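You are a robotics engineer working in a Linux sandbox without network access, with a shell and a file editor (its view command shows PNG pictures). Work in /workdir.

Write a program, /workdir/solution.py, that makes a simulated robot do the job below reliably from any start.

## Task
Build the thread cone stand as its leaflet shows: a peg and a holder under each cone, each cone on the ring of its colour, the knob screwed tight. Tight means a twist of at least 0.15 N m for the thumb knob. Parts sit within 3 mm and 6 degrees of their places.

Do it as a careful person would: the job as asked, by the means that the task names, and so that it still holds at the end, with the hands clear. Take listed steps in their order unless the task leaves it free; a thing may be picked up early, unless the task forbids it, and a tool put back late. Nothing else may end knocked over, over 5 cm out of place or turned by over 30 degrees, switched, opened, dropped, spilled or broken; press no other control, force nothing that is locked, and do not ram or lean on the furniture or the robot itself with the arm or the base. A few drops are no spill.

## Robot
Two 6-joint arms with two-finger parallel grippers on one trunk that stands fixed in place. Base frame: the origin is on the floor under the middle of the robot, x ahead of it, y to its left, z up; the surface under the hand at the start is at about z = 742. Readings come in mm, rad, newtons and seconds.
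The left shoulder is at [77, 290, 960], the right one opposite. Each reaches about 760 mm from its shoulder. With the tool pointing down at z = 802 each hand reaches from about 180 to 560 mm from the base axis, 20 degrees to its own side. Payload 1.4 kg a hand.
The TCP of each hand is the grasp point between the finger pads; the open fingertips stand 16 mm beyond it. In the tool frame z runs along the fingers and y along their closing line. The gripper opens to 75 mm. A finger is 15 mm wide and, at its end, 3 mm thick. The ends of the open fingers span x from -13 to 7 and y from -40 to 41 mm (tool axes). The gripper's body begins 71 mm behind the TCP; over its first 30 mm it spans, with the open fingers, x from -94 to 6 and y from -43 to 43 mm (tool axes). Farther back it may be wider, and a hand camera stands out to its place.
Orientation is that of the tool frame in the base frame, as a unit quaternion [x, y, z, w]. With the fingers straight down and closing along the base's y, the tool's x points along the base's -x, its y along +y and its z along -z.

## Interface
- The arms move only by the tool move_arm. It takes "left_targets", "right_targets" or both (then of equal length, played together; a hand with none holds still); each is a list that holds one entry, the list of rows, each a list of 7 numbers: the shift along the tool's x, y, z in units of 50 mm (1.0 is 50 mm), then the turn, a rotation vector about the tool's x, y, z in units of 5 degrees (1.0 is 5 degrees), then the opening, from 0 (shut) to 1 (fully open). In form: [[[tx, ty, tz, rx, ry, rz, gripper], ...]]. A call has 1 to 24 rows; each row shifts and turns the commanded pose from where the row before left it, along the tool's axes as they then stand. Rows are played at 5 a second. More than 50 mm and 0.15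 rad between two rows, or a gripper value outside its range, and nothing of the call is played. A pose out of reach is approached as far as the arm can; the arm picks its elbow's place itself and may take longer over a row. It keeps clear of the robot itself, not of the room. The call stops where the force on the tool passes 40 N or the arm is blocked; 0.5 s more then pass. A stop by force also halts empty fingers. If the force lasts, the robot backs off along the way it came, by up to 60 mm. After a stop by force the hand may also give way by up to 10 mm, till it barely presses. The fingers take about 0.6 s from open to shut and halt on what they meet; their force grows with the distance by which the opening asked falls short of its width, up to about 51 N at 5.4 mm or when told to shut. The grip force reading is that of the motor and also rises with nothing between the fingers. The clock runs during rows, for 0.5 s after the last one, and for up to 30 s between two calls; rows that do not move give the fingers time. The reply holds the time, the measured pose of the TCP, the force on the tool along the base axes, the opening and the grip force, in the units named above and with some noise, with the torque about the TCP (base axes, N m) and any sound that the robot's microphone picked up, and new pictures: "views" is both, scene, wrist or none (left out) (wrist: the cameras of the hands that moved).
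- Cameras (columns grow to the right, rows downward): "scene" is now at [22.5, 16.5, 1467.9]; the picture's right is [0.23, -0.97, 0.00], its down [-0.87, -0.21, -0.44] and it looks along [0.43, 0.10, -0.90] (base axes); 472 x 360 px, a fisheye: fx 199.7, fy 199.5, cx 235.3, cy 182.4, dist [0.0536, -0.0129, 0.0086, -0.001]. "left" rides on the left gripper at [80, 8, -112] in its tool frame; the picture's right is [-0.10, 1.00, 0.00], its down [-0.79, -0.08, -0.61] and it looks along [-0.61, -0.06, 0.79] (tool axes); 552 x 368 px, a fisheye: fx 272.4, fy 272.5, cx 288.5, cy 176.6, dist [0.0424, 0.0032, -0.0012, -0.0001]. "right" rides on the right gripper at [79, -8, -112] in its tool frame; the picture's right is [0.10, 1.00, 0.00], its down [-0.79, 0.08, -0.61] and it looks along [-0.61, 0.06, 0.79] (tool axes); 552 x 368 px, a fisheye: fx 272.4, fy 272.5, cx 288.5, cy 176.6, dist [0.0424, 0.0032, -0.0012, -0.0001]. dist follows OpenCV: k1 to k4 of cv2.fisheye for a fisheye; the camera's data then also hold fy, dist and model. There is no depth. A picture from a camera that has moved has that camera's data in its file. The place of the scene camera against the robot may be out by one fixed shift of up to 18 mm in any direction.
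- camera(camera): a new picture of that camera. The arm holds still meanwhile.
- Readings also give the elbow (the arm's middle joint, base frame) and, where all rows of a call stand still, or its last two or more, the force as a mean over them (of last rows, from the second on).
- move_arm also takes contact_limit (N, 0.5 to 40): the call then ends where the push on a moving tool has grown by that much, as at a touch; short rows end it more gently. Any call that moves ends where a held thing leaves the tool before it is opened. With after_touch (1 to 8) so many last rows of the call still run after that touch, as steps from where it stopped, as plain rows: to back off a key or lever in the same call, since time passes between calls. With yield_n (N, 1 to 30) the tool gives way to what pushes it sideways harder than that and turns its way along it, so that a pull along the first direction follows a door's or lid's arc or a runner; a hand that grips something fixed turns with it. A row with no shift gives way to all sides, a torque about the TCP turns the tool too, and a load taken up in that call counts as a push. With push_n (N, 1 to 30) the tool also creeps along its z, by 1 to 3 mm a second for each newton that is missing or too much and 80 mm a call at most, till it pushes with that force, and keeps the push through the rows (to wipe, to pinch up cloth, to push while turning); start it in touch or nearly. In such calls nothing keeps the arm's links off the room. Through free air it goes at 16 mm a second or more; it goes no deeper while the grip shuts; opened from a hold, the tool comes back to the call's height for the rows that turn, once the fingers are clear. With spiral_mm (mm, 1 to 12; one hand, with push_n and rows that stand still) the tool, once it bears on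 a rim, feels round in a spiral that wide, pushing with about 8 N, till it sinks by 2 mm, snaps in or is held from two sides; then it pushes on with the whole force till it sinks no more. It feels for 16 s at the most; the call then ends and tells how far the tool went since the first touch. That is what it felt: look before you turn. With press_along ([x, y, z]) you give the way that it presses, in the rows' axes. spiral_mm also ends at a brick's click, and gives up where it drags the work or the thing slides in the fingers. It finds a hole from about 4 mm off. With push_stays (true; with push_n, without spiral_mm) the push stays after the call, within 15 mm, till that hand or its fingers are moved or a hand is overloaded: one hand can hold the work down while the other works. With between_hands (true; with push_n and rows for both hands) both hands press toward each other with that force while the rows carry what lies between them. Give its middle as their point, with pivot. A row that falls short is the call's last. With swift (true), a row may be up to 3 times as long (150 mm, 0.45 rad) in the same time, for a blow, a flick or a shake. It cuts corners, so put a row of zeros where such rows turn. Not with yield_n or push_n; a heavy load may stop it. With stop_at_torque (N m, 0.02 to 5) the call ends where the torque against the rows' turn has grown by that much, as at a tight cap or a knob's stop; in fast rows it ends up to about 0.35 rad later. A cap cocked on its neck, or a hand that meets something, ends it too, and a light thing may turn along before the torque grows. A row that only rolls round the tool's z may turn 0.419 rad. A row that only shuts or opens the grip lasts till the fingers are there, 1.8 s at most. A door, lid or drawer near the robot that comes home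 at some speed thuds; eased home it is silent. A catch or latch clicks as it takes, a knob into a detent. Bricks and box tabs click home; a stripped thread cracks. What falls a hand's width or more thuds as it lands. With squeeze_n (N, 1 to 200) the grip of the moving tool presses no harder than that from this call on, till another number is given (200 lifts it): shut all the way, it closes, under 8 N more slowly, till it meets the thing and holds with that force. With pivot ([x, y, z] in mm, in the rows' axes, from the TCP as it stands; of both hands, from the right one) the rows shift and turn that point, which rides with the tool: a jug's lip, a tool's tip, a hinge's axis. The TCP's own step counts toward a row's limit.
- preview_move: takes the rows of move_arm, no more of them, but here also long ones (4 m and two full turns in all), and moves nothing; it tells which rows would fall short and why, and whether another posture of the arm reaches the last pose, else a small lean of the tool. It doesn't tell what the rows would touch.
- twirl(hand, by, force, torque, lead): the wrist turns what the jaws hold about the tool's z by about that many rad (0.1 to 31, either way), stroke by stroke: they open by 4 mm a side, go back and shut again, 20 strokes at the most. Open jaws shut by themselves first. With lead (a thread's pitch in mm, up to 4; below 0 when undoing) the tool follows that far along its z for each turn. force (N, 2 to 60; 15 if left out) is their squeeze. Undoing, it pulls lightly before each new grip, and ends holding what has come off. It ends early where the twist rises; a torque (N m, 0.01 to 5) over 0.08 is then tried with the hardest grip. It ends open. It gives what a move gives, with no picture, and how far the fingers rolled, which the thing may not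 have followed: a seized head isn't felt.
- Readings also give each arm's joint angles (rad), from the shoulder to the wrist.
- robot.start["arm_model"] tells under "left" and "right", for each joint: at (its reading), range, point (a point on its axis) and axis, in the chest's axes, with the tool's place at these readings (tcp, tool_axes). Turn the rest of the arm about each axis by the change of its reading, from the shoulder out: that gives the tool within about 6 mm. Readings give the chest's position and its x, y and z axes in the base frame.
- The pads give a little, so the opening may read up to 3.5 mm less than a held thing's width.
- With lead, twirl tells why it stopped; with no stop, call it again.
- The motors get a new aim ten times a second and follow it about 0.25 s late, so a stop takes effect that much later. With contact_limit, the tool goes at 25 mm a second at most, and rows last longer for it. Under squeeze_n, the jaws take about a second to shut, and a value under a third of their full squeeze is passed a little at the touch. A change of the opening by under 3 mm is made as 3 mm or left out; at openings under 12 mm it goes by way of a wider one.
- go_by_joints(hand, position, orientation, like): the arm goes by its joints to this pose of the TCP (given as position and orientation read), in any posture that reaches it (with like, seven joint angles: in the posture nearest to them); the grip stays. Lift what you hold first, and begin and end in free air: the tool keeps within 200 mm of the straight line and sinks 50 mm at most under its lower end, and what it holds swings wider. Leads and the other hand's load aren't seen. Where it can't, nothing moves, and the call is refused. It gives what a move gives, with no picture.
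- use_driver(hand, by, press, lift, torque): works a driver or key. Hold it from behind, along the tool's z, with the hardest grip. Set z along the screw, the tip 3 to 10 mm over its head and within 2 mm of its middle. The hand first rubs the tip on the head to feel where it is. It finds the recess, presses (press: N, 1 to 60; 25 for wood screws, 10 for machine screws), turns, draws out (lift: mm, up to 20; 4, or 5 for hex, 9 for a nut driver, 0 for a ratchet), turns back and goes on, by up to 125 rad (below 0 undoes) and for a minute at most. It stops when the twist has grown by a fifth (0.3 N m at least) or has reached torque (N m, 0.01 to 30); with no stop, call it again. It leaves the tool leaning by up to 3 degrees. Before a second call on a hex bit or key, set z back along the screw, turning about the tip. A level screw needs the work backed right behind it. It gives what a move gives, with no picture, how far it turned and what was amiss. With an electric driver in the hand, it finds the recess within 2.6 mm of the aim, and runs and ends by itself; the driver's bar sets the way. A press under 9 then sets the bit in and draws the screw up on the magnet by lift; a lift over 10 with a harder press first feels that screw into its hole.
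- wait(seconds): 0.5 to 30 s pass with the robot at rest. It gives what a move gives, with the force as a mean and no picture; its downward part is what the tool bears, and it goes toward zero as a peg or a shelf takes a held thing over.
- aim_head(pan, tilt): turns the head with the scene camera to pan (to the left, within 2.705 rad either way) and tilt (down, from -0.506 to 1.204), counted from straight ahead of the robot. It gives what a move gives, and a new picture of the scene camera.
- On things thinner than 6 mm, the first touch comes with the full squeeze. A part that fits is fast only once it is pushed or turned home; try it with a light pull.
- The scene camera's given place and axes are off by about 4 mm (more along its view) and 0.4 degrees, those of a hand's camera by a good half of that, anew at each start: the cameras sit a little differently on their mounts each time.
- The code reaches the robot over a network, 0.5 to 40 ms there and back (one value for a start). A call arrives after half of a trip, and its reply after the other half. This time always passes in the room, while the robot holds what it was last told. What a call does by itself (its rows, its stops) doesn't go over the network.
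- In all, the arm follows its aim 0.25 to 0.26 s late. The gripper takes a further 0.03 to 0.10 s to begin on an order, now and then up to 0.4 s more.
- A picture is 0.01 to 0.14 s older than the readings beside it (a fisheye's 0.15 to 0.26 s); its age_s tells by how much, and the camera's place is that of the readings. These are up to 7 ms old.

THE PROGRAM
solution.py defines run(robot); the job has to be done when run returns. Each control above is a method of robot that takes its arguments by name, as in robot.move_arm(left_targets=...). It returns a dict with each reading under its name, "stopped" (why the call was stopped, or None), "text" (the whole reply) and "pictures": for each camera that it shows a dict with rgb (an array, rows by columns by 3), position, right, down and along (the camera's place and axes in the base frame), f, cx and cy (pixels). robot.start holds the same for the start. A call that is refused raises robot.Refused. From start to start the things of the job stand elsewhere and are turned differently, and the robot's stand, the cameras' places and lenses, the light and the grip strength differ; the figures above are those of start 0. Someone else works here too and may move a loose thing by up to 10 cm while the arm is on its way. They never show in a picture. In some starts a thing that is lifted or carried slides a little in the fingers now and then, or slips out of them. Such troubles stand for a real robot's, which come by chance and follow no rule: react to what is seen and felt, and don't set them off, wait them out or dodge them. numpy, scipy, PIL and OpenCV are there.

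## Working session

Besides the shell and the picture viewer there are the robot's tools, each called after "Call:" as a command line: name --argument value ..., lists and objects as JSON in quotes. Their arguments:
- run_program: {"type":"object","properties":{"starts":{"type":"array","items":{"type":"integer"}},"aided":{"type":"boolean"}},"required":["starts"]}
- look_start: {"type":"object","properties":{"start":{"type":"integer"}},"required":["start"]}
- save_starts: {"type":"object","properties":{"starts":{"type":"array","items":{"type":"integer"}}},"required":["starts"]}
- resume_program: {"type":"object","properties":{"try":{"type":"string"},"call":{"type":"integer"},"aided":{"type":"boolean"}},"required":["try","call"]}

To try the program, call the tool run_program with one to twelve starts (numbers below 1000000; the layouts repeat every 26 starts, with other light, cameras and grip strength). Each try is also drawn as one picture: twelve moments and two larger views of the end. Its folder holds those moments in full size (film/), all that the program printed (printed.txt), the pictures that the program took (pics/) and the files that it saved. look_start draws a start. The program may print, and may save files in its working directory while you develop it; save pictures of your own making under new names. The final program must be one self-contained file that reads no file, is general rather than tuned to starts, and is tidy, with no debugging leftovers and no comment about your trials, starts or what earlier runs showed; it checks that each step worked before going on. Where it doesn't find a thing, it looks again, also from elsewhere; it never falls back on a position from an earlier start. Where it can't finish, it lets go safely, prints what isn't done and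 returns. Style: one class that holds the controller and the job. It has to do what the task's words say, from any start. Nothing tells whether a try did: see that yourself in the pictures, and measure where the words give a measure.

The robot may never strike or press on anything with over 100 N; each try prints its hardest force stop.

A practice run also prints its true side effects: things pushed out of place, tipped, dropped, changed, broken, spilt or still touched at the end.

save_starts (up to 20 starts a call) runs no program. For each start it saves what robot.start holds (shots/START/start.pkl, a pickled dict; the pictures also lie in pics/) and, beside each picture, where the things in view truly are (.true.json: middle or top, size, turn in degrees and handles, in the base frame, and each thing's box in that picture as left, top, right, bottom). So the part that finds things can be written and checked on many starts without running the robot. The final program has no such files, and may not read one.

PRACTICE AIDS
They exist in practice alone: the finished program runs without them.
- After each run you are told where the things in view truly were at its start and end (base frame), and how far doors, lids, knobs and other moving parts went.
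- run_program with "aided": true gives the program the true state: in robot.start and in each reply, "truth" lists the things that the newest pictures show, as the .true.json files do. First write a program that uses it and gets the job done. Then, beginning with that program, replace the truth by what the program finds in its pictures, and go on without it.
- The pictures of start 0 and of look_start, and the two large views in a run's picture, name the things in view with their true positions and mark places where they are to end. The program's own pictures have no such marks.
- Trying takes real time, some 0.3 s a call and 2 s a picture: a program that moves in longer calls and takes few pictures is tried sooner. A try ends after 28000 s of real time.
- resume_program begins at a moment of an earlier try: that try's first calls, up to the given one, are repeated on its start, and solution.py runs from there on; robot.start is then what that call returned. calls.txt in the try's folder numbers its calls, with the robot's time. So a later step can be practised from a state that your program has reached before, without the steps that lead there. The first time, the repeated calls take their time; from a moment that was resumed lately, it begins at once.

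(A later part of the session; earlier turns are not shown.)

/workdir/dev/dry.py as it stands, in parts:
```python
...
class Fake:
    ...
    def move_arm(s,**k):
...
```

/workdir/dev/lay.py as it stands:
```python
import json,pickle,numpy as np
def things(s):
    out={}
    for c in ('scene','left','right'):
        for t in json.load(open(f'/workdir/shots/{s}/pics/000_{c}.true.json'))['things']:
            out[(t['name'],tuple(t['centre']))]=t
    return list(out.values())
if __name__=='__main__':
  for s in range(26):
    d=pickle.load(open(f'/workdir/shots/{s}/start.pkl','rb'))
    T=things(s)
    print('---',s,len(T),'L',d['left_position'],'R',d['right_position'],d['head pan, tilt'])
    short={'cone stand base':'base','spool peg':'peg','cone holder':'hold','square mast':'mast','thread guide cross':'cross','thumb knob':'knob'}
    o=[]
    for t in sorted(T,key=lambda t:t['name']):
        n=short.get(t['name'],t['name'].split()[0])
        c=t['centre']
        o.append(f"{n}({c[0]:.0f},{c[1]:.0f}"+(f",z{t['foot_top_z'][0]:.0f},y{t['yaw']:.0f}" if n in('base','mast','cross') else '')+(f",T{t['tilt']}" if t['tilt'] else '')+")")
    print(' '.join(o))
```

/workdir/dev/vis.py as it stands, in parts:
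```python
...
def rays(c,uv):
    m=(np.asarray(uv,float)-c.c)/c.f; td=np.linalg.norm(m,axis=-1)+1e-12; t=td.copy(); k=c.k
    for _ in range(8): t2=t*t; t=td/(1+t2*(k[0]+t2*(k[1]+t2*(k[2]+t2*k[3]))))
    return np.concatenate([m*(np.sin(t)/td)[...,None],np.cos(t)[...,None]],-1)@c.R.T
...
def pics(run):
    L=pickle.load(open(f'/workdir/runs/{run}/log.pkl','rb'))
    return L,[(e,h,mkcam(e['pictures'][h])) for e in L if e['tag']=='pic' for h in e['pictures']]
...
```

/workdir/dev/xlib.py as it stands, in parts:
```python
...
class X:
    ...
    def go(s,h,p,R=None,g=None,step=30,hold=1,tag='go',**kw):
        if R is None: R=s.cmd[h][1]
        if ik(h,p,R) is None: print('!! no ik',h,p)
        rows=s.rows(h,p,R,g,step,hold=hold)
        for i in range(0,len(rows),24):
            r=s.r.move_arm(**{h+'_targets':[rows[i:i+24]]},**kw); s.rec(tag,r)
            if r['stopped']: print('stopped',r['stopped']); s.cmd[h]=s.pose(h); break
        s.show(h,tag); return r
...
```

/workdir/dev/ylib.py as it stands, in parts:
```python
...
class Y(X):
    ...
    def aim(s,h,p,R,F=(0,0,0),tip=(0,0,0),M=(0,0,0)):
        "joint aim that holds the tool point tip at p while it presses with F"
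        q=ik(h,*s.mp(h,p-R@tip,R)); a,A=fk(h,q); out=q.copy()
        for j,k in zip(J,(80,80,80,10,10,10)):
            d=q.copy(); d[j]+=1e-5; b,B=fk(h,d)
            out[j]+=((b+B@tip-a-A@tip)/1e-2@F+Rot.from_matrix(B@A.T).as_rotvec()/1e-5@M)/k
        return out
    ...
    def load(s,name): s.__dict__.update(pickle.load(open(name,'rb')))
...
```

View /workdir/v/a.png

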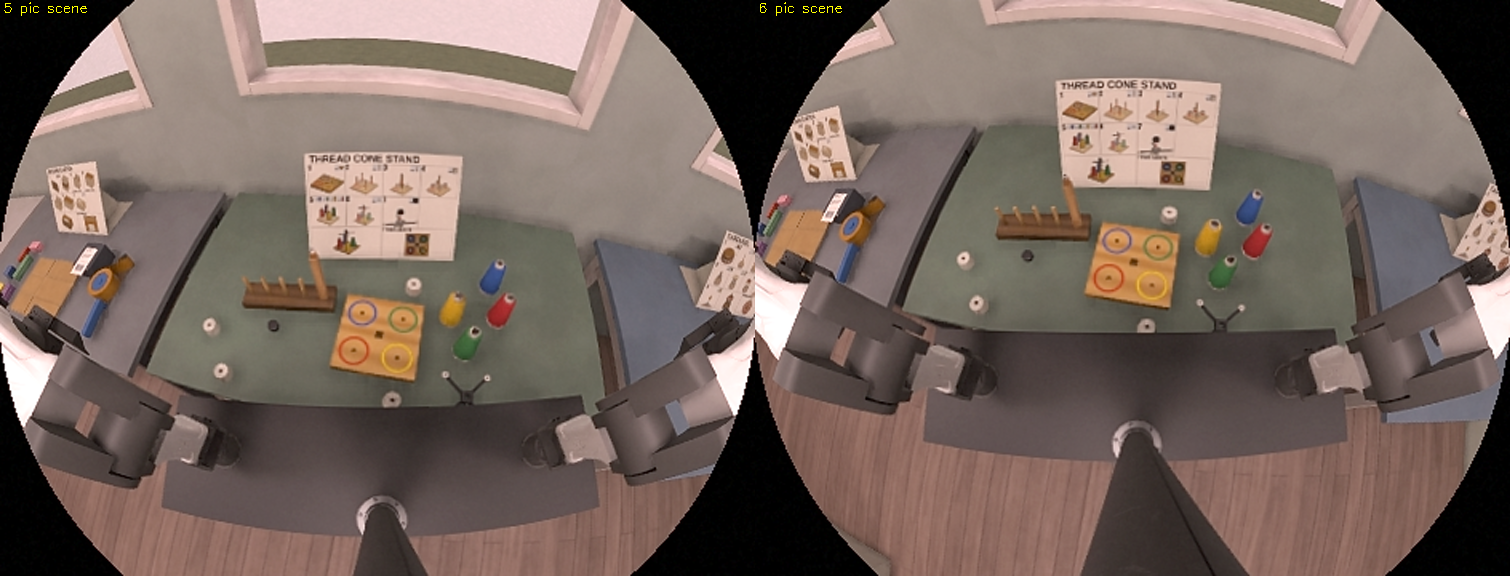

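```bash
mkdir -p /workdir/src; cd /workdir; cat > src/a_geom.py <<'E'
"""Build the thread cone stand in its leaflet's order: pegs, mast, holders, cones, cross, knob.

Lengths are in mm, angles in rad, forces in N. A pose is a 4 x 4 matrix in the robot's base frame; a part's own
frame has its origin in the middle of its foot and z along its axis.
"""
from types import SimpleNamespace as Record

import cv2
import numpy as np
from scipy.ndimage import uniform_filter1d
from scipy.optimize import least_squares, linear_sum_assignment
from scipy.spatial import ConvexHull
from scipy.spatial.transform import Rotation

X, Y, Z = np.eye(3)


# ---------------------------------------------------------------------------------------------------- geometry

def unit(v):
    return v / np.maximum(np.linalg.norm(v, axis=-1, keepdims=True), 1e-9)


def shift(v):
    """Poses that move by v."""
    v = np.asarray(v, float)
    pose = np.tile(np.eye(4), v.shape[:-1] + (1, 1))
    pose[..., :3, 3] = v
    return pose


def turn(axis, angle=1.0):
    """Poses that turn by the rotation vectors angle * axis."""
    v = np.asarray(angle, float)[..., None] * axis
    pose = shift(0 * v)
    pose[..., :3, :3] = Rotation.from_rotvec(v.reshape(-1, 3)).as_matrix().reshape(v.shape + (3,))
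    return pose


def inverse(pose):
    return np.linalg.inv(pose)


def origin(pose):
    return pose[..., :3, 3]


def carry(pose, points):
    """Points given in a pose's frame, seen from outside it."""
    return np.asarray(points, float) @ np.swapaxes(pose[..., :3, :3], -1, -2) + (
        origin(pose)[..., None, :] if pose.ndim > 2 else origin(pose))


def rotation_vector(pose):
    return Rotation.from_matrix(pose[..., :3, :3].reshape(-1, 3, 3)).as_rotvec().reshape(pose.shape[:-2] + (3,))


def about(point, motion):
    """A motion whose turning takes place about the point."""
    return shift(point) @ motion @ shift(-np.asarray(point))


def heading(pose):
    return np.arctan2(pose[1, 0], pose[0, 0])


# ---------------------------------------------------------------------------------------------------- the robot

SIDES = {"left": -1, "right": 1}
JOINT_LOW = np.array([-2.583, -1.535, 0.55, -1.535, 0.035, -2.059])
JOINT_HIGH = np.array([3.019, 2.059, 3.054, 1.535, 3.106, 2.059])
STIFFNESS = np.array([80, 80, 80, 10, 10, 10]) * 1e3  # of the joints, N mm per rad
UPPER_ARM, FOREARM, FOREARM_BEND, WRIST_LINK = 264.0, 252.25, 0.2402, 74.0
HAND_OFFSET = np.array([44.0, 0.0, 166.3])
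PARKED = np.array([-1.3, -0.3, 1.7, 1.3, 1.57, 0.0])
FULL_GAP = 75.0


def yaw_axis(hand):
    return np.array([60.0, -300.0 * SIDES[hand], 960.0])


def chain(hand, q):
    """The tool's pose, and the middles of shoulder, elbow, wrist and swivel, at the joint angles q."""
    side, q = SIDES[hand], np.asarray(q, float)
    yaw, pitch = side * q[..., 0], q[..., 1] + q[..., 2] + q[..., 3]
    outward = np.stack([np.cos(yaw), np.sin(yaw), 0 * yaw], -1)
    points = [yaw_axis(hand) + 20 * outward]
    for length, angle in ((UPPER_ARM, q[..., 1]), (FOREARM, q[..., 1] + q[..., 2] - FOREARM_BEND),
                          (WRIST_LINK, pitch)):
        points.append(points[-1] + length * (outward * np.sin(angle)[..., None] + Z * np.cos(angle)[..., None]))
    axes = turn(Z, yaw) @ turn(Y, pitch) @ turn(X, side * (q[..., 4] - np.pi / 2)) @ turn(Z, side * q[..., 5])
    return shift(points[-1]) @ axes @ shift(HAND_OFFSET), points


def tool_at(hand, q):
    return chain(hand, q)[0]


def joints_for(hand, tool):
    """The joint angles that put the tool at these poses; the elbow comes out straight where they are too far."""
    side = SIDES[hand]
    swivel = origin(tool @ shift(-HAND_OFFSET)) - yaw_axis(hand)
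    yaw = np.arctan2(swivel[..., 1], swivel[..., 0])
    axes = turn(Z, -yaw) @ tool
    pitch = np.arctan2(axes[..., 0, 2], axes[..., 2, 2]) % (2 * np.pi)
    out = np.hypot(swivel[..., 0], swivel[..., 1]) - 20 - WRIST_LINK * np.sin(pitch)
    up = swivel[..., 2] - WRIST_LINK * np.cos(pitch)
    bend = np.arccos(np.clip((out ** 2 + up ** 2 - UPPER_ARM ** 2 - FOREARM ** 2) / (2 * UPPER_ARM * FOREARM), -1, 1))
    lift = np.arctan2(out, up) - np.arctan2(FOREARM * np.sin(bend), UPPER_ARM + FOREARM * np.cos(bend))
    return np.stack([side * yaw, lift, bend + FOREARM_BEND, pitch - lift - bend - FOREARM_BEND,
                     np.pi / 2 + side * np.arcsin(np.clip(-axes[..., 1, 2], -1, 1)),
                     side * np.arctan2(axes[..., 1, 0], axes[..., 1, 1])], -1)


def joint_room(q):
    """How far the nearest joint is from the end of its range."""
    return np.minimum(q - JOINT_LOW, JOINT_HIGH - q).min(-1)


def joint_give(hand, q, point, force, torque=(0, 0, 0)):
    """How far the soft joints' aims must lie beyond q for the tool to exert a force at a point, and a torque."""
    motions = tool_at(hand, q + 1e-5 * np.eye(6)) @ inverse(tool_at(hand, q))
    moves = carry(motions, [point])[:, 0] - point
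    return (moves @ force + rotation_vector(motions) @ torque) / 1e-5 / STIFFNESS


def hand_balls(gap):
    """Balls (x, y, z, radius) that fill the hand, in the tool's frame. The fingertips come first."""
    balls = []
    for z, radius, xs in ((13, 3, (-3, 4)), (4, 4.5, (-11, -4, 3)), (-8, 6, (-21, -10, 1)), (-21, 8, (-31, -16, -1)),
                          (-36, 10.5, (-48, -26, -4)), (-52, 13, (-83, -57, -31, -6))):
        balls += [(x, side * (gap / 2 + radius), z, radius) for x in xs for side in (-1, 1)]
    balls += [(x, y, -73, 16) for x in (-80, -56, -32, -8) for y in (-28, 0, 28)]
    balls += [(-44, 0, z, 32) for z in (-105, -135, -165)]
    balls += [(x, 0, -122, 9) for x in (-4, 14, 32, 50, 66)] + [(87, 0, -121, 24)]
    return np.array(balls, float)


FINGERTIP_BALLS = 10


def arm_balls(hand, q, in_hand):
    """Middles and radii of balls that fill hand and arm at the joint angles q; those of the hand come first."""
    tool, (shoulder, elbow, wrist, swivel) = chain(hand, q)
    outward = unit(np.cross(wrist - swivel, tool[..., :3, 2]) * 0 + np.cross(Z, shoulder - yaw_axis(hand)))
    motor = unit(np.cross(outward, swivel - wrist))
    links = [(swivel + 60 * motor, 36), (swivel, 36), (wrist, 42)]
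    links += [(wrist + share * (elbow - wrist), 48) for share in (0.25, 0.5, 0.75, 1)]
    links += [(elbow + share * (shoulder - elbow), 50) for share in (0.3, 0.6, 1)]
    middles = np.concatenate([carry(tool, in_hand[:, :3]), np.stack([middle for middle, _ in links], -2)], -2)
    return middles, np.r_[in_hand[:, 3], [radius for _, radius in links]]
E
cat > dev/t.py <<'E'
exec(open('/workdir/src/a_geom.py').read())
import pickle,re
np.set_printoptions(precision=2,suppress=True,linewidth=200)
o=pickle.load(open('/workdir/runs/014_start11/prev.pkl','rb'))
J=[0,1,3,4,5,6]
q=np.array(o[0][0])[:,J]; T,pts=chain('right',q); print(np.abs(joints_for('right',T)-q).max())
good=[];bad=[]
for qs,t in o:
    qs=np.array(qs)[:,J]; k=24
    if 'short' in t:
        k=int(re.search(r'row (\d+)',t).group(1))-1; bad.append(qs[k])
    good+=list(qs[:k])
good=np.array(good);bad=np.array(bad)
hb=hand_balls(75)
def sd(q,par):
    m,r=arm_balls('right',q,hb); m=m[:,:-3]; r=r[:-3]
    Xf,Z0,Z1=par[:3]
    d=np.stack([m[...,0]-Xf,np.abs(m[...,1])-par[3],np.maximum(Z0-m[...,2],m[...,2]-Z1)],-1)
    a=np.linalg.norm(d.clip(0),axis=-1)+np.minimum(d.max(-1),0)-r
    b=np.linalg.norm(np.stack([np.hypot(m[...,0]-60,m[...,1]+300),(m[...,2]-960).clip(0)],-1),axis=-1)-par[4]-r
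    c=np.hypot(m[...,0]-par[5],m[...,1])-30-r
    return np.stack([a.min(1),b.min(1),c.min(1)],1),a.argmin(1)
from scipy.optimize import minimize
def cost(par):
    return (sd(good[::2],par)[0].min(1).clip(None,0)**2).sum()+(sd(bad,par)[0].min(1).clip(0)**2).sum()
r=minimize(cost,[160,860,900,400,50,-20],method='Powell'); print(r.x,r.fun)
g,_=sd(good,r.x); b,i=sd(bad,r.x)
print(np.sort(g.min(1))[:30]); k=np.argsort(-b.min(1))[:20]; print(np.c_[b[k],i[k],origin(tool_at('right',bad[k])),bad[k]])
E
python dev/t.py
```

```text
8.881784197001252e-16
[214.46 922.3  892.39 490.29  60.66 -24.19] 2963.6598650804235
[-14.15 -14.11 -13.56  -9.9   -9.5   -9.38  -9.03  -8.96  -8.82  -8.72  -8.68  -8.59  -8.56  -8.54  -8.34  -8.24  -8.16  -8.04  -7.86  -7.74  -7.67  -7.49  -7.48  -7.47  -7.46  -7.4   -7.39  -7.28
  -7.23  -7.14]
[[  16.05   29.57  199.26    1.    138.39 -243.49  924.79    0.62   -0.22    2.33    1.31    1.57    0.  ]
 [   9.23  143.34  122.27   27.    190.7    24.91  867.97    1.12    0.13    2.18    0.34    1.34   -0.35]
 [   8.23   37.52  126.53   47.    193.07 -147.46  844.13    1.06   -0.19    2.56    0.75    1.56   -1.81]
 [   8.23  168.98   88.88   31.    189.85   87.    847.39    1.19    0.72    1.36    1.03    1.59    0.62]
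 [  10.76    7.88  157.05   11.    160.66 -241.85  907.05    0.98   -0.41    2.48    1.16    1.72   -0.68]
 [   7.62  166.16  108.75   52.    271.27   46.25  812.94    1.14    0.54    1.85    0.51    2.08    1.  ]
 [   7.56  167.09  115.29   25.    203.37  138.63  865.28    1.18    0.6     1.52    0.68    1.18   -0.78]
 [   7.34   11.77  206.8    52.    282.33 -387.23  817.22   -0.38   -0.26    2.87   -0.11    1.56   -0.02]
 [  58.79    6.97  143.1     2.    212.48 -455.48  965.04   -0.53   -0.83    2.56    0.63    2.01    0.39]
 [   6.9   148.54  119.63   52.    278.5   -77.17  820.56    1.03    0.3     2.21    0.46    2.22    0.91]
 [   6.5    48.07  135.03   48.    198.11 -153.63  823.97    0.55   -0.05    2.56    0.6     1.51    1.24]
 [  28.73    5.77  217.67    2.    144.99 -254.96  937.81    0.44   -0.73    2.44    1.26    1.63    0.33]
 [   5.68   45.33  165.21   23.    195.   -191.19  862.29    0.73   -0.26    2.51    0.88    1.37   -1.33]
 [   5.49   18.97  128.36   27.    177.03 -217.3   873.49    0.68   -0.41    2.56    1.07    1.88    1.77]
 [   5.48   70.57  212.96   25.    184.63 -463.54  869.53   -0.82   -0.17    2.41    0.86    1.44   -1.36]
 [   5.31   11.97  166.4    35.    157.53 -405.23  858.98   -0.73   -0.41    2.62    0.8     1.49   -0.65]
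 [   5.27  116.75   67.35   34.    126.75   83.26  873.68    1.34    0.07    2.45   -0.27    1.41   -0.13]
 [   5.27  155.51  102.11   27.    200.53  -54.43  873.49    1.21    0.28    1.96    0.94    1.67   -0.71]
 [   5.21  166.71   58.5    26.    156.92   81.68  873.37    1.23    0.57    1.51    1.03    1.57    1.04]
 [   5.13  135.04  157.3    57.    302.14  -48.72  801.82    0.94    0.3     2.33    0.02    1.99    0.48]]
```

```bash
cd /workdir; cat >> dev/t.py <<'E'
def sd2(q,par): 
    s=sd(q,par)[0]; s[:,0]-=par[6]; return s
for w in (1,30):
  def cost(par):
    return (sd2(good[::2],par).min(1).clip(None,0)**2).sum()+w*((sd2(bad,par).min(1)-2).clip(0)**2).sum()
  r=minimize(cost,[160,880,905,400,60,-20,40],method='Nelder-Mead',options=dict(maxfev=1200)); print(r.x,r.fun)
  g=sd2(good,r.x); b=sd2(bad,r.x); print(np.sort(g.min(1))[:60:3]); print(np.sort(b.min(1))[::-1][:20],np.bincount(b.argmin(1)))
exec(open('/workdir/dev/vis.py').read())
L,P=pics('014_start11'); c=P[0][2]
for uv in ((113,248),(240,256),(364,247),(101,316),(374,317),(238,322)):
    d=rays(c,uv); print([c.p+d*(z-c.p[2])/d[2] for z in (880,900)])
E
python dev/t.py | tail -16
```

```text
 [   5.27  116.75   67.35   34.    126.75   83.26  873.68    1.34    0.07    2.45   -0.27    1.41   -0.13]
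 [   5.27  155.51  102.11   27.    200.53  -54.43  873.49    1.21    0.28    1.96    0.94    1.67   -0.71]
 [   5.21  166.71   58.5    26.    156.92   81.68  873.37    1.23    0.57    1.51    1.03    1.57    1.04]
 [   5.13  135.04  157.3    57.    302.14  -48.72  801.82    0.94    0.3     2.33    0.02    1.99    0.48]]
[143.3  881.09 813.55 419.73  62.24 -23.82  40.46] 1086.359716469627
[-15.72 -10.5  -10.05  -7.64  -6.77  -6.23  -5.07  -4.5   -4.16  -2.42  -1.45  -0.5   -0.14  -0.     0.13   0.31   0.72   1.34   1.45   1.67]
[28.    7.2   6.31  5.4   5.28  4.46  4.2   4.15  3.82  3.42  2.62  2.58  2.45  2.1   1.94  1.8   1.7   1.62  0.72  0.45] [81 30]
[155.74 822.5  848.22 425.9   75.97 -41.62   7.03] 9272.428276561603
[-29.46 -23.99 -21.37 -20.42 -18.93 -17.01 -15.19 -13.45 -12.83 -12.35 -11.64 -10.93 -10.35  -9.2   -8.78  -8.16  -7.54  -7.43  -7.06  -6.2 ]
[14.26  2.18  2.18  2.1   2.08  2.03  1.35  0.86  0.83  0.79  0.78  0.7   0.54  0.26 -0.07 -0.3  -0.52 -0.68 -0.71 -0.87] [77 34]
[array([157.15, 405.02, 880.  ]), array([153.02, 391.44, 900.  ])]
[array([156.52, -13.87, 880.  ]), array([152.42, -13.41, 900.  ])]
[array([ 158.06, -431.88,  880.  ]), array([ 153.9 , -417.39,  900.  ])]
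[array([-68.88, 409.51, 880.  ]), array([-65.43, 395.78, 900.  ])]
[array([ -75.53, -426.04,  880.  ]), array([ -71.86, -411.75,  900.  ])]
[array([-34.86,  -7.38, 880.  ]), array([-32.55,  -7.13, 900.  ])]
```

```bash
cd /workdir; python - <<'E'
s=open('dev/t.py').read()
s=s[:s.index('from scipy.optimize import minimize')]+'''
G=good[origin(tool_at('right',good))[:,0]<330]
for Z1 in (860,870,880,890,900):
  for th in (10,20,40,100):
    par=[156,Z1-th,Z1,420,70,-35]
    b=sd(bad,par)[0]; g=sd(G,par)[0]
    m=np.sort(b[b[:,1]>0,0])[::-1]; 
    print(Z1,th,m[:6],'min good',np.sort(g[:,0])[:3],'excluded',(g[:,0]<m[1]).sum(),(g[:,1]<0).sum(),len(G))
'''
open('dev/t.py','w').write(s)
E
python dev/t.py
```

```text
8.881784197001252e-16
860 10 [48.44 22.04 14.91 11.47 10.95  8.46] min good [-14.45 -12.22 -11.12] excluded 217 54 4884
860 20 [48.44 14.93 14.91 11.47  9.59  6.76] min good [-14.45 -12.22 -11.12] excluded 146 54 4884
860 40 [48.44 11.91 11.47  8.87  6.76  4.48] min good [-14.45 -12.22 -11.12] excluded 119 54 4884
860 100 [48.44 11.91 11.47  8.87  6.76  4.48] min good [-14.45 -12.22 -11.12] excluded 121 54 4884
870 10 [38.44 26.21 15.55 14.25 11.37  8.17] min good [-22.22 -22.04 -20.51] excluded 322 54 4884
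870 20 [38.44 22.04 10.95  8.46  8.17  8.07] min good [-22.22 -22.04 -20.51] excluded 272 54 4884
870 40 [38.44 10.08  8.17  8.07  5.31  5.07] min good [-22.22 -22.04 -20.51] excluded 150 54 4884
870 100 [38.44  8.87  8.17  8.07  5.07  3.  ] min good [-22.22 -22.04 -20.51] excluded 141 54 4884
880 10 [30.9  28.44 22.26 18.25 10.61  9.  ] min good [-27.49 -26.39 -25.78] excluded 423 54 4884
880 20 [28.44 26.21 15.55 14.25  7.09  6.93] min good [-32.22 -30.51 -26.39] excluded 387 54 4884
880 40 [28.44 14.93  9.59  7.09  4.45  3.79] min good [-32.22 -30.51 -26.39] excluded 249 54 4884
880 100 [28.44  8.87  7.09  3.25  2.62  2.58] min good [-32.22 -30.51 -26.39] excluded 183 54 4884
890 10 [37.09 21.81 19.   18.82 18.44 16.96] min good [-28.29 -27.83 -27.  ] excluded 389 54 4884
890 20 [30.9  21.81 18.44 18.25 10.61  9.  ] min good [-33.92 -33.88 -33.29] excluded 394 54 4884
890 40 [22.04 18.44 10.95  8.46  7.09  6.69] min good [-42.22 -40.51 -34.09] excluded 356 54 4884
890 100 [18.44  8.87  7.09  2.62  2.58  2.44] min good [-42.22 -40.51 -34.09] excluded 235 54 4884
900 10 [31.94 25.34 21.11 18.39 14.23 12.7 ] min good [-28.79 -28.15 -26.53] excluded 541 54 4884
900 20 [31.94 18.82 16.96 14.23 10.3   8.83] min good [-33.5  -33.26 -33.17] excluded 433 54 4884
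900 40 [26.21 14.23 10.3   8.44  7.09  6.93] min good [-43.92 -43.88 -43.29] excluded 364 54 4884
900 100 [8.87 8.44 7.09 2.62 2.58 2.44] min good [-52.22 -50.51 -44.08] excluded 286 54 4884
```

```bash
cd /workdir; python - <<'E'
s=open('src/a_geom.py').read()
s=s.replace("""    outward = unit(np.cross(wrist - swivel, tool[..., :3, 2]) * 0 + np.cross(Z, shoulder - yaw_axis(hand)))
    motor = unit(np.cross(outward, swivel - wrist))
""","""    motor = unit(np.cross(swivel - wrist, np.cross(Z, shoulder - yaw_axis(hand))))
""")
open('src/a_geom.py','w').write(s)
E
cat > src/b_parts.py <<'E'


# ---------------------------------------------------------------------------------------------------- the things

def solid(tint, frame, half, corners, slope=None):
    """A convex piece of a thing: its faces and edges for the cameras, its half sizes for keeping clear."""
    hull = ConvexHull(corners)
    edges = np.array([[*np.delete(hull.simplices[a], k), a, b] for a, others in enumerate(hull.neighbors)
                      for k, b in enumerate(others) if a < b and hull.equations[a, :3] @ hull.equations[b, :3] < 0.9999])
    return Record(tint=tint, frame=frame, half=np.array(half), slope=slope, corners=corners, ends=corners[edges[:, :2]],
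                  sides=hull.equations[edges[:, 2:]], faces=np.unique(hull.equations.round(5), axis=0))


def drum(tint, low, high, radius, top_radius=None, at=(0, 0), facets=32):
    top_radius, half = top_radius or radius, (high - low) / 2
    ring = turn(Z, np.arange(facets) * 2 * np.pi / facets)[:, :3, 0]
    corners = np.vstack([radius * ring - half * Z, top_radius * ring + half * Z])
    return solid(tint, shift([*at, low + half]), [(radius + top_radius) / 2] * 2 + [half], corners,
                 (top_radius - radius) / (2 * half))


def slab(tint, low, high, length, width=None, angle=0.0, at=(0, 0)):
    half = np.array([length, width or length, high - low]) / 2
    corners = np.array([(x, y, z) for x in (-1, 1) for y in (-1, 1) for z in (-1, 1)]) * half
    return solid(tint, shift([*at, low + half[2]]) @ turn(Z, angle), half, corners)


def distance(piece, points):
    """How far points, given in a piece's own frame, lie outside it."""
    beyond = np.abs(points) - piece.half
    if piece.slope is not None:
        radius = piece.half[0] + piece.slope * np.clip(points[..., 2], -piece.half[2], piece.half[2])
        beyond = np.stack([np.hypot(points[..., 0], points[..., 1]) - radius, beyond[..., 2]], -1)
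    return np.linalg.norm(np.maximum(beyond, 0), axis=-1) + np.minimum(beyond.max(-1), 0)


RINGS = {"blue": (-52, 52), "green": (52, 52), "red": (-52, -52), "yellow": (52, -52)}
RING_RADIUS, BASE_TOP = 33.62, 26.0
RACK_MAST, RACK_PEGS, RACK_FLOOR = -100.0, (-50.0, 0.0, 50.0, 100.0), 6.0
PEG_FOOT, MAST_FOOT, MAST_SHOULDER, TENON_TOP, MAST_LENGTH = 12.5, 12.5, 180.0, 198.0, 212.0

SHAPES = {
    "base": [slab("wood", 0, BASE_TOP, 200)],
    "rack": [slab("brown", 0, 26, 250, 44)],
    "leaflet": [slab("white", 0, 270, 130, 400)],
    "peg": [drum("wood", 0, 95, 5)],
    "mast": [slab("wood", 0, MAST_SHOULDER, 18), slab("wood", MAST_SHOULDER, TENON_TOP, 12),
             drum(None, TENON_TOP, MAST_LENGTH, 2.5)],
    "holder": [drum("white", 0, 28, 21.5, 20)],
    "cone": [drum("thread", 0, 103, 29, 20), drum("white", 103, 114, 12)],
    "cross": [slab("black", 0, 18, 26)] + [slab("black", 5, 13, 136, 7, a) for a in (np.pi / 4, -np.pi / 4)]
             + [drum("white", 5, 13, 7, at=at) for at in RINGS.values()],
    "knob": [drum("black", 0, 19, 15)],
    "trunk": [slab(None, 815, 868, 250, 880, at=(38, 0)), drum(None, 860, 1520, 40, at=(-35, 0))],
}
SHOULDER = drum(None, -100, 45, 72)


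def column(radius, low, high, count):
    return [(0, 0, z, radius) for z in np.linspace(low, high, count)]


# For each kind of part:
#   height, width  its length, and its width where it is gripped
#   sides          how many ways round it can be gripped and set down (a round part counts as many)
#   grip           the height on its axis that is gripped, and how far beyond the TCP the fingers touch it
#   squeeze        the grip force
#   foot           its foot's height in the finished stand
#   entry          how far above that place it meets what it goes into or onto
#   clear          how far above that place it is free of all that
#   lean, drag     the lean with which its rim is hooked in, and the way it is then drawn along the lean
#   push           the force that sends it home
#   balls          balls that fill it, for keeping it clear while it is carried
KINDS = {
    "peg": Record(height=95, width=10, sides=24, grip=(73, 0), squeeze=200, foot=PEG_FOOT, entry=BASE_TOP - PEG_FOOT,
                  clear=BASE_TOP - PEG_FOOT, lean=0.22, drag=4.0, push=30, balls=column(6, 6, 89, 9)),
    "mast": Record(height=212, width=18, sides=4, grip=(160, 0), squeeze=200, foot=MAST_FOOT,
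                   entry=BASE_TOP - MAST_FOOT, clear=BASE_TOP - MAST_FOOT, lean=0.12, drag=5.0, push=30,
                   balls=column(13, 12, 200, 12)),
    "holder": Record(height=28, width=42, sides=24, grip=(16.5, 6), squeeze=200, foot=BASE_TOP,
                     entry=PEG_FOOT + 95 - BASE_TOP, clear=PEG_FOOT + 95 - BASE_TOP, lean=0.22, drag=-4.0, push=12,
                     balls=column(24, 16, 16, 1)),
    "cone": Record(height=114, width=45, sides=24, grip=(85, 0), squeeze=20, foot=BASE_TOP, entry=28,
                   clear=PEG_FOOT + 95 - BASE_TOP, lean=0.0, drag=0.0, push=6,
                   balls=column(33, 22, 22, 1) + column(28, 50, 90, 3)),
    "cross": Record(height=18, width=26, sides=4, grip=(16, 8), squeeze=200, foot=MAST_FOOT + MAST_SHOULDER,
                    entry=TENON_TOP - MAST_SHOULDER, clear=MAST_LENGTH - MAST_SHOULDER, lean=0.12, drag=-2.0, push=12,
                    balls=column(16, 12, 12, 1) + [(x * k, y * k, 9, 9) for x, y in RINGS.values()
                                                   for k in (0.4, 0.6, 0.8, 1)]),
    "knob": Record(height=19, width=30, sides=24, grip=(13, 8), squeeze=200, foot=MAST_FOOT + TENON_TOP,
                   entry=MAST_LENGTH - TENON_TOP, clear=MAST_LENGTH - TENON_TOP, lean=0.2, drag=-2.0, push=5,
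                   balls=column(16, 12, 12, 1)),
}
TILTS = np.radians([0, 10, 20, 30, 40, 50, 60])
ROOMY, TRAVEL_ROOM, LEAST_ROOM = 30.0, 22.0, 5.0


def open_gap(kind):
    return min(KINDS[kind].width + 24, FULL_GAP)


def hover_height(kind):
    """How far the hand rises from its grip till the fingertips are well over the part's top."""
    spec = KINDS[kind]
    return spec.height - spec.grip[0] - spec.grip[1] + 40


def grip_poses(kind, tilts):
    """The tool's poses in a part's frame, for each tilt against the part's axis and each way round."""
    spec = KINDS[kind]
    rounds = turn(Z, np.arange(spec.sides) * 2 * np.pi / spec.sides)
    return rounds @ (shift(spec.grip[0] * Z) @ turn(Y, np.pi - tilts) @ shift(-spec.grip[1] * Z))[:, None]


def new_thing(kind, pose, colour=None):
    """seat is the part's pose on the base once it has been fitted."""
    return Record(kind=kind, colour=colour, pose=pose, seat=None)


def name(part):
    return f"{part.colour} cone" if part.colour else part.kind
E
cat > src/d_motion.py <<'E'


# ---------------------------------------------------------------------------------------------------- the job

class ConeStandJob:
    """Drives the robot through the leaflet's steps. A step that goes wrong raises RuntimeError and is tried anew."""

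    def __init__(self, robot):
        self.robot = robot
        self.reading = robot.start
        self.random = np.random.default_rng(0)
        self.aim = {hand: self.read_tool(hand) for hand in SIDES}
        self.astray = set()
        self.gap = {hand: FULL_GAP for hand in SIDES}
        self.offsets = {hand: np.zeros(6) for hand in SIDES}
        self.lag = {hand: np.zeros(6) for hand in SIDES}
        self.mount = {hand: inverse(self.read_tool(hand)) @ camera_pose(robot.start["pictures"][hand]) for hand in SIDES}
        self.things = [new_thing("trunk", np.eye(4))]
        self.table = 742.0
        self.base = None
        self.held = None
        self.views = []

    # ------------------------------------------------------------------------------------------------ moving

    def read_tool(self, hand):
        axes = Rotation.from_quat(self.reading[hand + "_orientation"]).as_rotvec()
        return shift(self.reading[hand + "_position"]) @ turn(axes)

    def joints(self, hand):
        return joints_for(hand, self.read_tool(hand)) + self.offsets[hand]

    def aimed(self, hand):
        return joints_for(hand, self.aim[hand]) + self.offsets[hand]

    def tool(self, hand):
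        return tool_at(hand, self.joints(hand))

    def play(self, hand, aims=(), gap=None, hold=1, **options):
        """Send the joints' aims through these angles, a row for each. Returns why the robot stopped, if it did."""
        if gap is not None:
            self.gap[hand] = gap
        steps = []
        for q in aims:
            target, pieces = tool_at(hand, q - self.offsets[hand]), 2
            while pieces > 1:
                rest = inverse(self.aim[hand]) @ target
                move, spin = origin(rest), rotation_vector(rest)
                pieces = np.ceil(max(np.linalg.norm(move) / 49, np.linalg.norm(spin) / 0.148, 0.5))
                steps.append(np.round(np.r_[move / 50, np.degrees(spin) / 5] / pieces, 3))
                self.aim[hand] = self.aim[hand] @ shift(steps[-1][:3] * 50) @ turn(np.radians(steps[-1][3:] * 5))
        rows = [[*step.tolist(), self.gap[hand] / FULL_GAP] for step in steps + [np.zeros(6)] * hold]
        for first in range(0, len(rows), 24):
            self.reading = self.robot.move_arm(**{hand + "_targets": [rows[first:first + 24]]}, **options)
            if "out of reach" in self.reading["text"]:
                self.astray.add(hand)
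            if self.reading["stopped"]:
                self.aim[hand] = self.read_tool(hand)
                return self.reading["stopped"]
        return None

    def move(self, hand, aims=(), gap=None, hold=1, **options):
        stopped = self.play(hand, aims, gap, hold, **options)
        if stopped:
            raise RuntimeError(f"the {hand} arm was stopped: {stopped}")

    def follow(self, hand, path, gap=None, speed=1.0):
        """Go through free air along a path of joint angles, easing in and out."""
        for _ in range(2):
            corners = np.vstack([self.aimed(hand), path])
            dense = np.vstack([np.linspace(a, b, 30) for a, b in zip(corners, corners[1:])])
            steps = inverse(tool_at(hand, dense[:-1])) @ tool_at(hand, dense[1:])
            rows = np.r_[0, np.cumsum(np.max([np.linalg.norm(origin(steps), axis=1) / 45,
                                              np.linalg.norm(rotation_vector(steps), axis=1) / 0.135,
                                              np.abs(np.diff(dense, axis=0)).max(1) / 0.16], axis=0) / speed + 1e-9)]
            count = int(rows[-1] + 2.8)
            pace = np.minimum(np.minimum(np.arange(count) + 1, count - np.arange(count)) / 2.5, 1)
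            marks = np.cumsum(pace) / pace.sum() * rows[-1]
            self.move(hand, np.stack([np.interp(marks, rows, column) for column in dense.T], 1), gap, hold=2)
            if hand not in self.astray:
                self.lag[hand] = self.aimed(hand) - self.joints(hand)
                return
            self.astray.discard(hand)
            self.aim[hand], path = self.read_tool(hand), corners[-1:]
        raise RuntimeError(f"the {hand} arm could not get where it was sent")

    def travel(self, hand, goal, gap=None):
        """Take one arm to these joint angles, round all that is known, with the other arm out of the way."""
        for other in SIDES:
            if other != hand and np.abs(self.joints(other) - PARKED).max() > 0.15:
                self.follow(other, self.route(other, PARKED))
        self.follow(hand, self.route(hand, goal), gap)

    def line(self, hand, target, gap=None, speed=0.5):
        """Move the tool straight to a pose, allowing for how far the joints trail their aims."""
        start = self.tool(hand)
        shares = np.linspace(0, 1, 6)[1:]
        poses = (shift(origin(start) + shares[:, None] * origin(target - start))
                 @ turn(rotation_vector(target @ inverse(start)), shares) @ turn(rotation_vector(start)))
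        self.follow(hand, joints_for(hand, poses) + self.lag[hand], gap, speed)

    def settle(self, hand, target, tolerance=1.5):
        """Nudge the tool till the readings put it at the pose."""
        for _ in range(3):
            if np.abs(origin(target - self.tool(hand))).max() < tolerance:
                break
            self.move(hand, [self.aimed(hand) + 0.9 * (joints_for(hand, target) - self.joints(hand))])
            self.lag[hand] = self.aimed(hand) - self.joints(hand)

    def held_pose(self):
        return self.tool(self.held.hand) @ self.held.pose

    def bear(self, steps, hold=1, **options):
        """Lead the held part through steps (pose, force at its foot[, torque]), as far as what it touches lets it."""
        hand, aims = self.held.hand, []
        for pose, *load in steps:
            q = joints_for(hand, pose @ inverse(self.held.pose))
            aims.append(q + self.lag[hand] + joint_give(hand, q, origin(pose), *load))
        return self.play(hand, aims, hold=hold, **options)

    # ------------------------------------------------------------------------------------------------ planning

    def clearance(self, hand, q, gap, loaded=False, ignore=()):
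        """The least room round the arm at each set of joint angles, up to ROOMY; below zero where it can't go."""
        q = np.asarray(q)
        in_hand = hand_balls(gap)
        if loaded:
            balls = np.array(KINDS[self.held.part.kind].balls, float)
            in_hand = np.vstack([in_hand, np.c_[carry(self.held.pose, balls[:, :3]), balls[:, 3]]])
        result = np.minimum(joint_room(q) * 300, ROOMY)
        possible = result > 0
        if not possible.any():
            return result
        middles, radii = arm_balls(hand, q[possible], in_hand)
        middles[:, :FINGERTIP_BALLS, 2] += 14
        radii = np.broadcast_to(radii, middles.shape[:2])
        room = middles[..., 2] - radii - self.table
        for thing in self.things:
            if any(thing is other for other in ignore) or self.held and thing is self.held.part:
                continue
            for piece in SHAPES[thing.kind]:
                frame = thing.pose @ piece.frame
                reach = np.abs(frame[:3, :3]) @ piece.half + ROOMY + 55
                near = middles[..., 2] < frame[2, 3] + reach[2]
                for axis in (0, 1):
                    near &= np.abs(middles[..., axis] - frame[axis, 3]) < reach[axis]
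                if thing.kind == "trunk":
                    near[:, -1] = False
                if near.any():
                    room[near] = np.minimum(room[near], distance(piece, carry(inverse(frame), middles[near])) - radii[near])
        count = len(in_hand)
        own = distance(SHOULDER, middles[:, :count] - yaw_axis(hand) - origin(SHOULDER.frame)) - radii[:, :count]
        room[:, :count] = np.minimum(room[:, :count], own)
        other = "left" if hand == "right" else "right"
        for middle, radius in zip(*arm_balls(other, self.joints(other), np.array([(-20, 0, -40, 85), (10, 0, -125, 100)]))):
            room = np.minimum(room, np.linalg.norm(middles - middle, axis=-1) - radius - radii)
        result[possible] = np.minimum(result[possible], room.min(1))
        return result

    def route(self, hand, goal):
        """A clear path of joint angles from here to the goal: the shortest through a cloud of random stations."""
        start = np.clip(self.joints(hand), JOINT_LOW + 0.02, JOINT_HIGH - 0.02)
        loaded = self.held is not None and self.held.hand == hand
        gap = KINDS[self.held.part.kind].width if loaded else FULL_GAP
        ends = np.array([start, goal])
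        end_room = self.clearance(hand, ends, gap, loaded)

        def is_clear(a, b, wanted):
            q = np.linspace(a, b, int(np.abs(b - a).max() / 0.03) + 2)
            slack = end_room - 3 + 60 * np.maximum(np.abs(q[:, None] - ends).max(-1) - 0.05, 0)
            return np.all(self.clearance(hand, q, gap, loaded) >= np.minimum(slack.min(1), wanted))

        if is_clear(start, goal, TRAVEL_ROOM):
            return ends[1:]
        for wanted, spread in ((TRAVEL_ROOM, 0.15), (TRAVEL_ROOM, 0.3), (12, 0.3), (8, 0.5)):
            shares = np.clip(self.random.uniform(-0.4, 1.4, (300, 1)), 0, 1)
            scatter = self.random.normal([0, -0.8, 0, 0, 0, 0], 1, (300, 6)) * self.random.uniform(0.3, 1.5, (300, 1))
            cloud = start + shares * (goal - start) + spread * scatter
            raised = joints_for(hand, shift(np.outer([30, 60, 100, 150, 200], Z))[:, None] @ tool_at(hand, ends))
            cloud = np.vstack([raised.reshape(-1, 6), cloud])
            nodes = np.vstack([ends, cloud[self.clearance(hand, cloud, gap, loaded) >= wanted][:90]])
            lengths = np.linalg.norm((nodes[:, None] - nodes) * [1.5, 1.5, 1, 1, 1, 0.7], axis=-1) + 0.05
            lengths[0, 1] = lengths[1, 0] = np.inf
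            checked = set()
            for _ in range(250):
                cost, before = dijkstra(lengths, indices=1, return_predecessors=True)
                if np.isinf(cost[0]):
                    break
                path = [0]
                while path[-1] != 1:
                    path.append(before[path[-1]])
                for a, b in zip(path, path[1:]):
                    if (a, b) not in checked and not is_clear(nodes[a], nodes[b], wanted):
                        lengths[a, b] = lengths[b, a] = np.inf
                        break
                    checked.add((a, b))
                else:
                    return nodes[path[1:]]
        raise RuntimeError(f"the {hand} arm has no clear way")

    def rate(self, hand, part, poses):
        """How good each row of tool poses is for handling the part: the room round the arm, less for a big twist."""
        q = joints_for(hand, poses)
        room = self.clearance(hand, q, open_gap(part.kind), ignore=[part]).min(-1)
        score = np.minimum(room, 20) + 0.1 * room - 1.5 * np.abs(q[..., 0, 5]) - 2 * np.abs(q[..., 0, 4] - np.pi / 2)
        return np.where(room >= LEAST_ROOM, score + 10, -np.inf)

    def rate_picks(self, hand, part, pose, tilts=TILTS):
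        """Scores and tool poses for gripping a part at a pose, by tilt and way round."""
        tools = pose @ grip_poses(part.kind, tilts)
        lifts = shift(np.outer(np.linspace(0, hover_height(part.kind), 4), Z))
        return self.rate(hand, part, lifts @ tools[:, :, None]), tools

    def rate_fits(self, hand, part, goal, grips):
        """Scores and lean directions for fitting a part at its goal, for tool poses given in the part's frame."""
        spec, tools = KINDS[part.kind], goal @ grips
        lifts = shift(np.outer(np.linspace(0, max(spec.clear + 20, hover_height(part.kind)), 5), Z))
        score = self.rate(hand, part, lifts @ tools[..., None, :, :])
        q = joints_for(hand, tools)
        score[(q[..., 3] > JOINT_HIGH[3] - 0.005 * spec.push) | (q[..., 2] > JOINT_HIGH[2] - 0.004 * spec.push)] = -np.inf
        across = unit(tools[..., :3, 1] * [1, 1, 0])
        ways = np.stack([np.cross(across, Z), np.cross(Z, across)], -2)
        if spec.lean:
            leaned = shift(spec.entry * Z) @ about(origin(goal), turn(np.cross(Z, ways), spec.lean)) @ tools[..., None, :, :]
            leans = self.rate(hand, part, leaned[..., None, :, :])
            score = np.minimum(score, leans.max(-1) + 2)
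            return score, np.take_along_axis(ways, leans.argmax(-1)[..., None, None], -2)[..., 0, :]
        return score, ways[..., 0, :]

    def plan(self, parts, goals):
        """For every part and goal, the best way to pick the one and fit it at the other with one hand."""
        kind, plans = parts[0].kind, {}
        handy = -0.06 * np.abs(np.degrees(TILTS) - 15) - 0.1 * np.maximum(np.degrees(TILTS) - 35, 0)
        for hand in SIDES:
            fits = [self.rate_fits(hand, parts[0], goal, grip_poses(kind, TILTS))[0].max(1) for goal in goals]
            for i, part in enumerate(parts):
                picks, tools = self.rate_picks(hand, part, part.pose)
                for j, fit in enumerate(fits):
                    score = np.minimum(picks.max(1), fit) + 0.2 * (picks.max(1) + fit) + handy
                    k = score.argmax()
                    if np.isfinite(score[k]) and ((i, j) not in plans or score[k] > plans[i, j].score):
                        grip = inverse(part.pose) @ tools[k, picks[k].argmax()]
                        plans[i, j] = Record(score=score[k], hand=hand, part=part, grip=grip, tilt=TILTS[k])
        return plans
E
sed -i 's/^from scipy.spatial import ConvexHull/from scipy.sparse.csgraph import dijkstra\nfrom scipy.spatial import ConvexHull/' src/a_geom.py
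cat > src/c_vision.py <<'E'


def camera_pose(picture):
    axes = Rotation.from_matrix(np.array([picture["right"], picture["down"], picture["along"]], float).T)
    return shift(picture["position"]) @ turn(axes.as_rotvec())
E
cat > dev/plan_test.py <<'E'
import sys,time,pickle
sys.path.insert(0,'/workdir/dev')
for f in ('a_geom','b_parts','c_vision','d_motion'): exec(open(f'/workdir/src/{f}.py').read())
from lay import things
np.set_printoptions(precision=1,suppress=True,linewidth=200)
KN={'cone stand base':'base','spool peg':'peg','cone holder':'holder','square mast':'mast','thread guide cross':'cross','thumb knob':'knob'}
def world(job,T):
    for t in T:
        k=KN.get(t['name'],'cone' if 'thread cone' in t['name'] else None)
        if k is None: continue
        P=shift([*t['centre'][:2],t['foot_top_z'][0]])@turn(Z,np.radians(t['yaw']))
        if any(o.kind==k and np.linalg.norm(origin(o.pose-P))<10 for o in job.things): continue
        job.things.append(new_thing(k,P,t['name'].split()[0] if k=='cone' else None))
    job.base=[t for t in job.things if t.kind=='base'][0]; job.table=job.base.pose[2,3]
    m=[t for t in job.things if t.kind=='mast'][0]
    job.things.append(new_thing('rack',m.pose@turn(Z,np.pi)@shift([100,0,-6])))
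    b=origin(job.base.pose); job.things.append(new_thing('leaflet',shift([b[0]+347,b[1]-9,b[2]])))
if __name__=='__main__':
  for s in range(26):
    job=ConeStandJob(Record(start=pickle.load(open(f'/workdir/shots/{s}/start.pkl','rb')))); world(job,things(s)); job.things.pop()
    job.joints=lambda h:PARKED
    t0=time.time(); out=[]
    for kind in KINDS:
        seats={c:shift([*at,KINDS[kind].foot]) for c,at in (RINGS.items() if kind in('peg','holder','cone') else [(None,(0,0))])}
        out.append(kind)
        while True:
            parts=[t for t in job.things if t.kind==kind and t.seat is None]
            if not parts: break
            keys=list(seats); plans=job.plan(parts,[job.base.pose@seats[k] for k in keys])
            S=np.full((len(parts),len(keys)),-100.)
            for (i,j),p in plans.items():
                if kind!='cone' or parts[i].colour==keys[j]: S[i,j]=p.score
            if kind=='cone': pairs=[(i,keys.index(p.colour)) for i,p in enumerate(parts)]
            else: pairs=list(zip(*linear_sum_assignment(-S)))
            i,j=max(pairs,key=lambda ij:min(S[ij],30)+0.05*origin(job.base.pose@seats[keys[ij[1]]])[0])
            p=plans.get((i,j)); out.append(f"{p.hand[0]}{np.degrees(p.tilt):.0f}:{p.score:.0f}" if p else f'XX{origin(parts[i].pose)[:2]}')
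            parts[i].seat=seats.pop(keys[j]); parts[i].pose=job.base.pose@parts[i].seat
    print(s,' '.join(out),f'{time.time()-t0:.0f}s',flush=True)
E
python dev/plan_test.py
```

```text
0 peg l10:41 l10:46 l0:43 l0:36 mast l10:45 holder r40:26 r40:30 l40:29 XX[210. 400.] cone l50:36 r60:36 r40:44 l60:28 cross r30:42 knob l10:42 3s
1 peg l40:39 l50:30 l20:42 l40:44 mast r50:40 holder r40:29 r50:23 l50:22 l40:25 cone r20:42 r30:27 r40:43 r10:43 cross r20:41 knob l50:21 2s
2 peg l30:41 l30:45 l50:30 l10:46 mast l50:40 holder r40:29 l40:29 r50:23 l50:19 cone r60:36 r40:42 r40:40 XX[ 561. -337.] cross r40:39 knob l40:40 2s
3 peg r30:38 r40:43 r40:44 r0:37 mast r20:44 holder l40:30 r40:28 XX[516. 198.] XX[ 316. -215.] cone r20:34 r10:45 r0:42 r0:42 cross r10:42 knob r40:39 2s
4 peg l20:42 l20:46 l50:30 l10:46 mast l30:43 holder l40:27 l40:30 r40:29 r40:19 cone r20:42 r30:26 r40:44 r20:41 cross r20:43 knob l30:41 2s
5 peg l40:39 l30:36 l50:41 l60:32 mast l50:40 holder l40:30 r40:26 l50:21 l40:27 cone r20:43 r10:44 r20:41 r40:44 cross r10:43 knob r20:42 2s
6 peg l30:41 l10:43 l60:33 l20:46 mast l30:44 holder r40:27 l40:28 l40:26 l50:18 cone r20:43 r10:44 r10:44 r40:44 cross r20:41 knob l30:40 2s
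7 peg l20:42 l0:44 l50:35 l10:46 mast l20:44 holder l40:26 r40:29 l40:29 XX[215. 298.] cone r10:44 r20:43 r40:44 r10:44 cross r20:41 knob XX[189.  41.] 3s
8 peg l30:37 l40:39 l40:40 l60:31 mast l30:43 holder l40:30 r40:30 l50:20 XX[ 588. -188.] cone r10:44 r10:44 r40:44 XX[ 646. -355.] cross r10:42 knob l30:40 2s
9 peg l40:32 l50:38 l60:31 l40:44 mast l50:40 holder l40:30 r40:26 r40:30 l50:22 cone r10:44 r10:44 r40:39 r40:43 cross r10:42 knob r20:42 2s
10 peg l20:42 l20:46 l50:30 l10:46 mast l40:42 holder l40:27 l40:30 r40:29 r50:16 cone l60:37 r60:27 r0:42 r40:40 cross r30:40 knob l30:41 2s
11 peg l0:44 l50:30 l0:42 l10:46 mast l20:44 holder l40:26 l40:30 r40:29 XX[199. -25.] cone r20:43 r10:44 r10:44 r40:43 cross XX[ 205. -199.] knob l20:42 3s
12 peg l30:41 l20:46 l50:30 l10:46 mast l30:43 holder r40:30 l40:26 l40:30 XX[261. 486.] cone l50:36 r40:44 r60:28 r50:38 cross l30:42 knob l30:38 2s
13 peg l20:41 l0:36 l0:43 l10:46 mast l20:44 holder l40:27 r40:30 r50:23 l40:30 cone r50:36 l20:41 r40:44 r60:29 cross r20:43 knob l20:41 3s
14 peg l30:41 l30:42 l60:33 l20:46 mast r30:43 holder l40:27 l40:30 r40:28 r50:21 cone r10:44 r0:44 r20:41 r0:41 cross r10:42 knob r30:40 3s
15 peg l20:42 l30:41 l20:46 l50:37 mast l30:43 holder l40:30 r40:29 l50:23 cone r60:34 l50:36 r40:44 l40:43 cross l40:40 knob l30:39 2s
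16 peg l20:42 l10:43 l10:46 l0:36 mast l20:44 holder l40:26 r40:29 l40:30 r50:24 cone r60:36 l50:38 l10:44 r50:39 cross r40:40 knob l20:42 2s
17 peg l40:32 l30:36 l30:45 l0:36 mast l30:44 holder l40:30 r40:25 r40:29 l50:21 cone l60:35 r50:38 l40:43 r40:44 cross l30:42 knob l20:42 3s
18 peg l10:44 l50:30 l10:44 l10:46 mast l30:43 holder l40:26 r40:30 l40:30 r50:23 cone r50:36 l50:38 r50:39 XX[ 452. -348.] cross r30:42 knob l20:41 2s
19 peg l30:41 l60:33 l10:44 l20:46 mast l40:42 holder r40:30 l40:28 r50:24 l50:21 cone l60:36 r20:42 r20:41 r40:44 cross r30:41 knob l40:40 2s
20 peg l20:42 l10:46 l50:30 l10:46 mast l30:43 holder r40:26 l40:26 r40:30 l40:29 cone r50:38 r20:41 r40:44 XX[ 491. -272.] cross l20:42 knob r30:41 3s
21 peg l20:42 l30:41 l0:36 l20:46 mast l30:43 holder l40:26 r40:29 l40:29 r50:21 cone r60:36 r30:26 r20:41 r40:42 cross l30:41 knob l30:41 3s
22 peg l10:41 l10:46 l0:44 l0:37 mast l10:44 holder l40:25 l40:29 r50:24 r40:27 cone l20:43 l50:38 l10:44 r20:35 cross r30:41 knob l10:26 3s
23 peg l40:32 l50:38 l40:44 l60:33 mast l50:40 holder l40:30 r40:26 r40:30 l50:22 cone r10:44 r30:26 r0:44 r0:41 cross r10:43 knob l50:21 2s
24 peg l10:42 l10:46 l50:30 l10:46 mast l30:43 holder l40:26 l40:30 r50:20 XX[376. 464.] cone r20:43 r0:44 r10:44 r0:41 cross XX[ 225. -344.] knob r40:39 3s
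25 peg l20:41 l10:44 l0:37 l10:46 mast l20:44 holder l40:26 l40:29 r50:22 l40:26 cone l20:43 l50:37 r40:44 r50:38 cross l40:39 knob l20:39 2s
```

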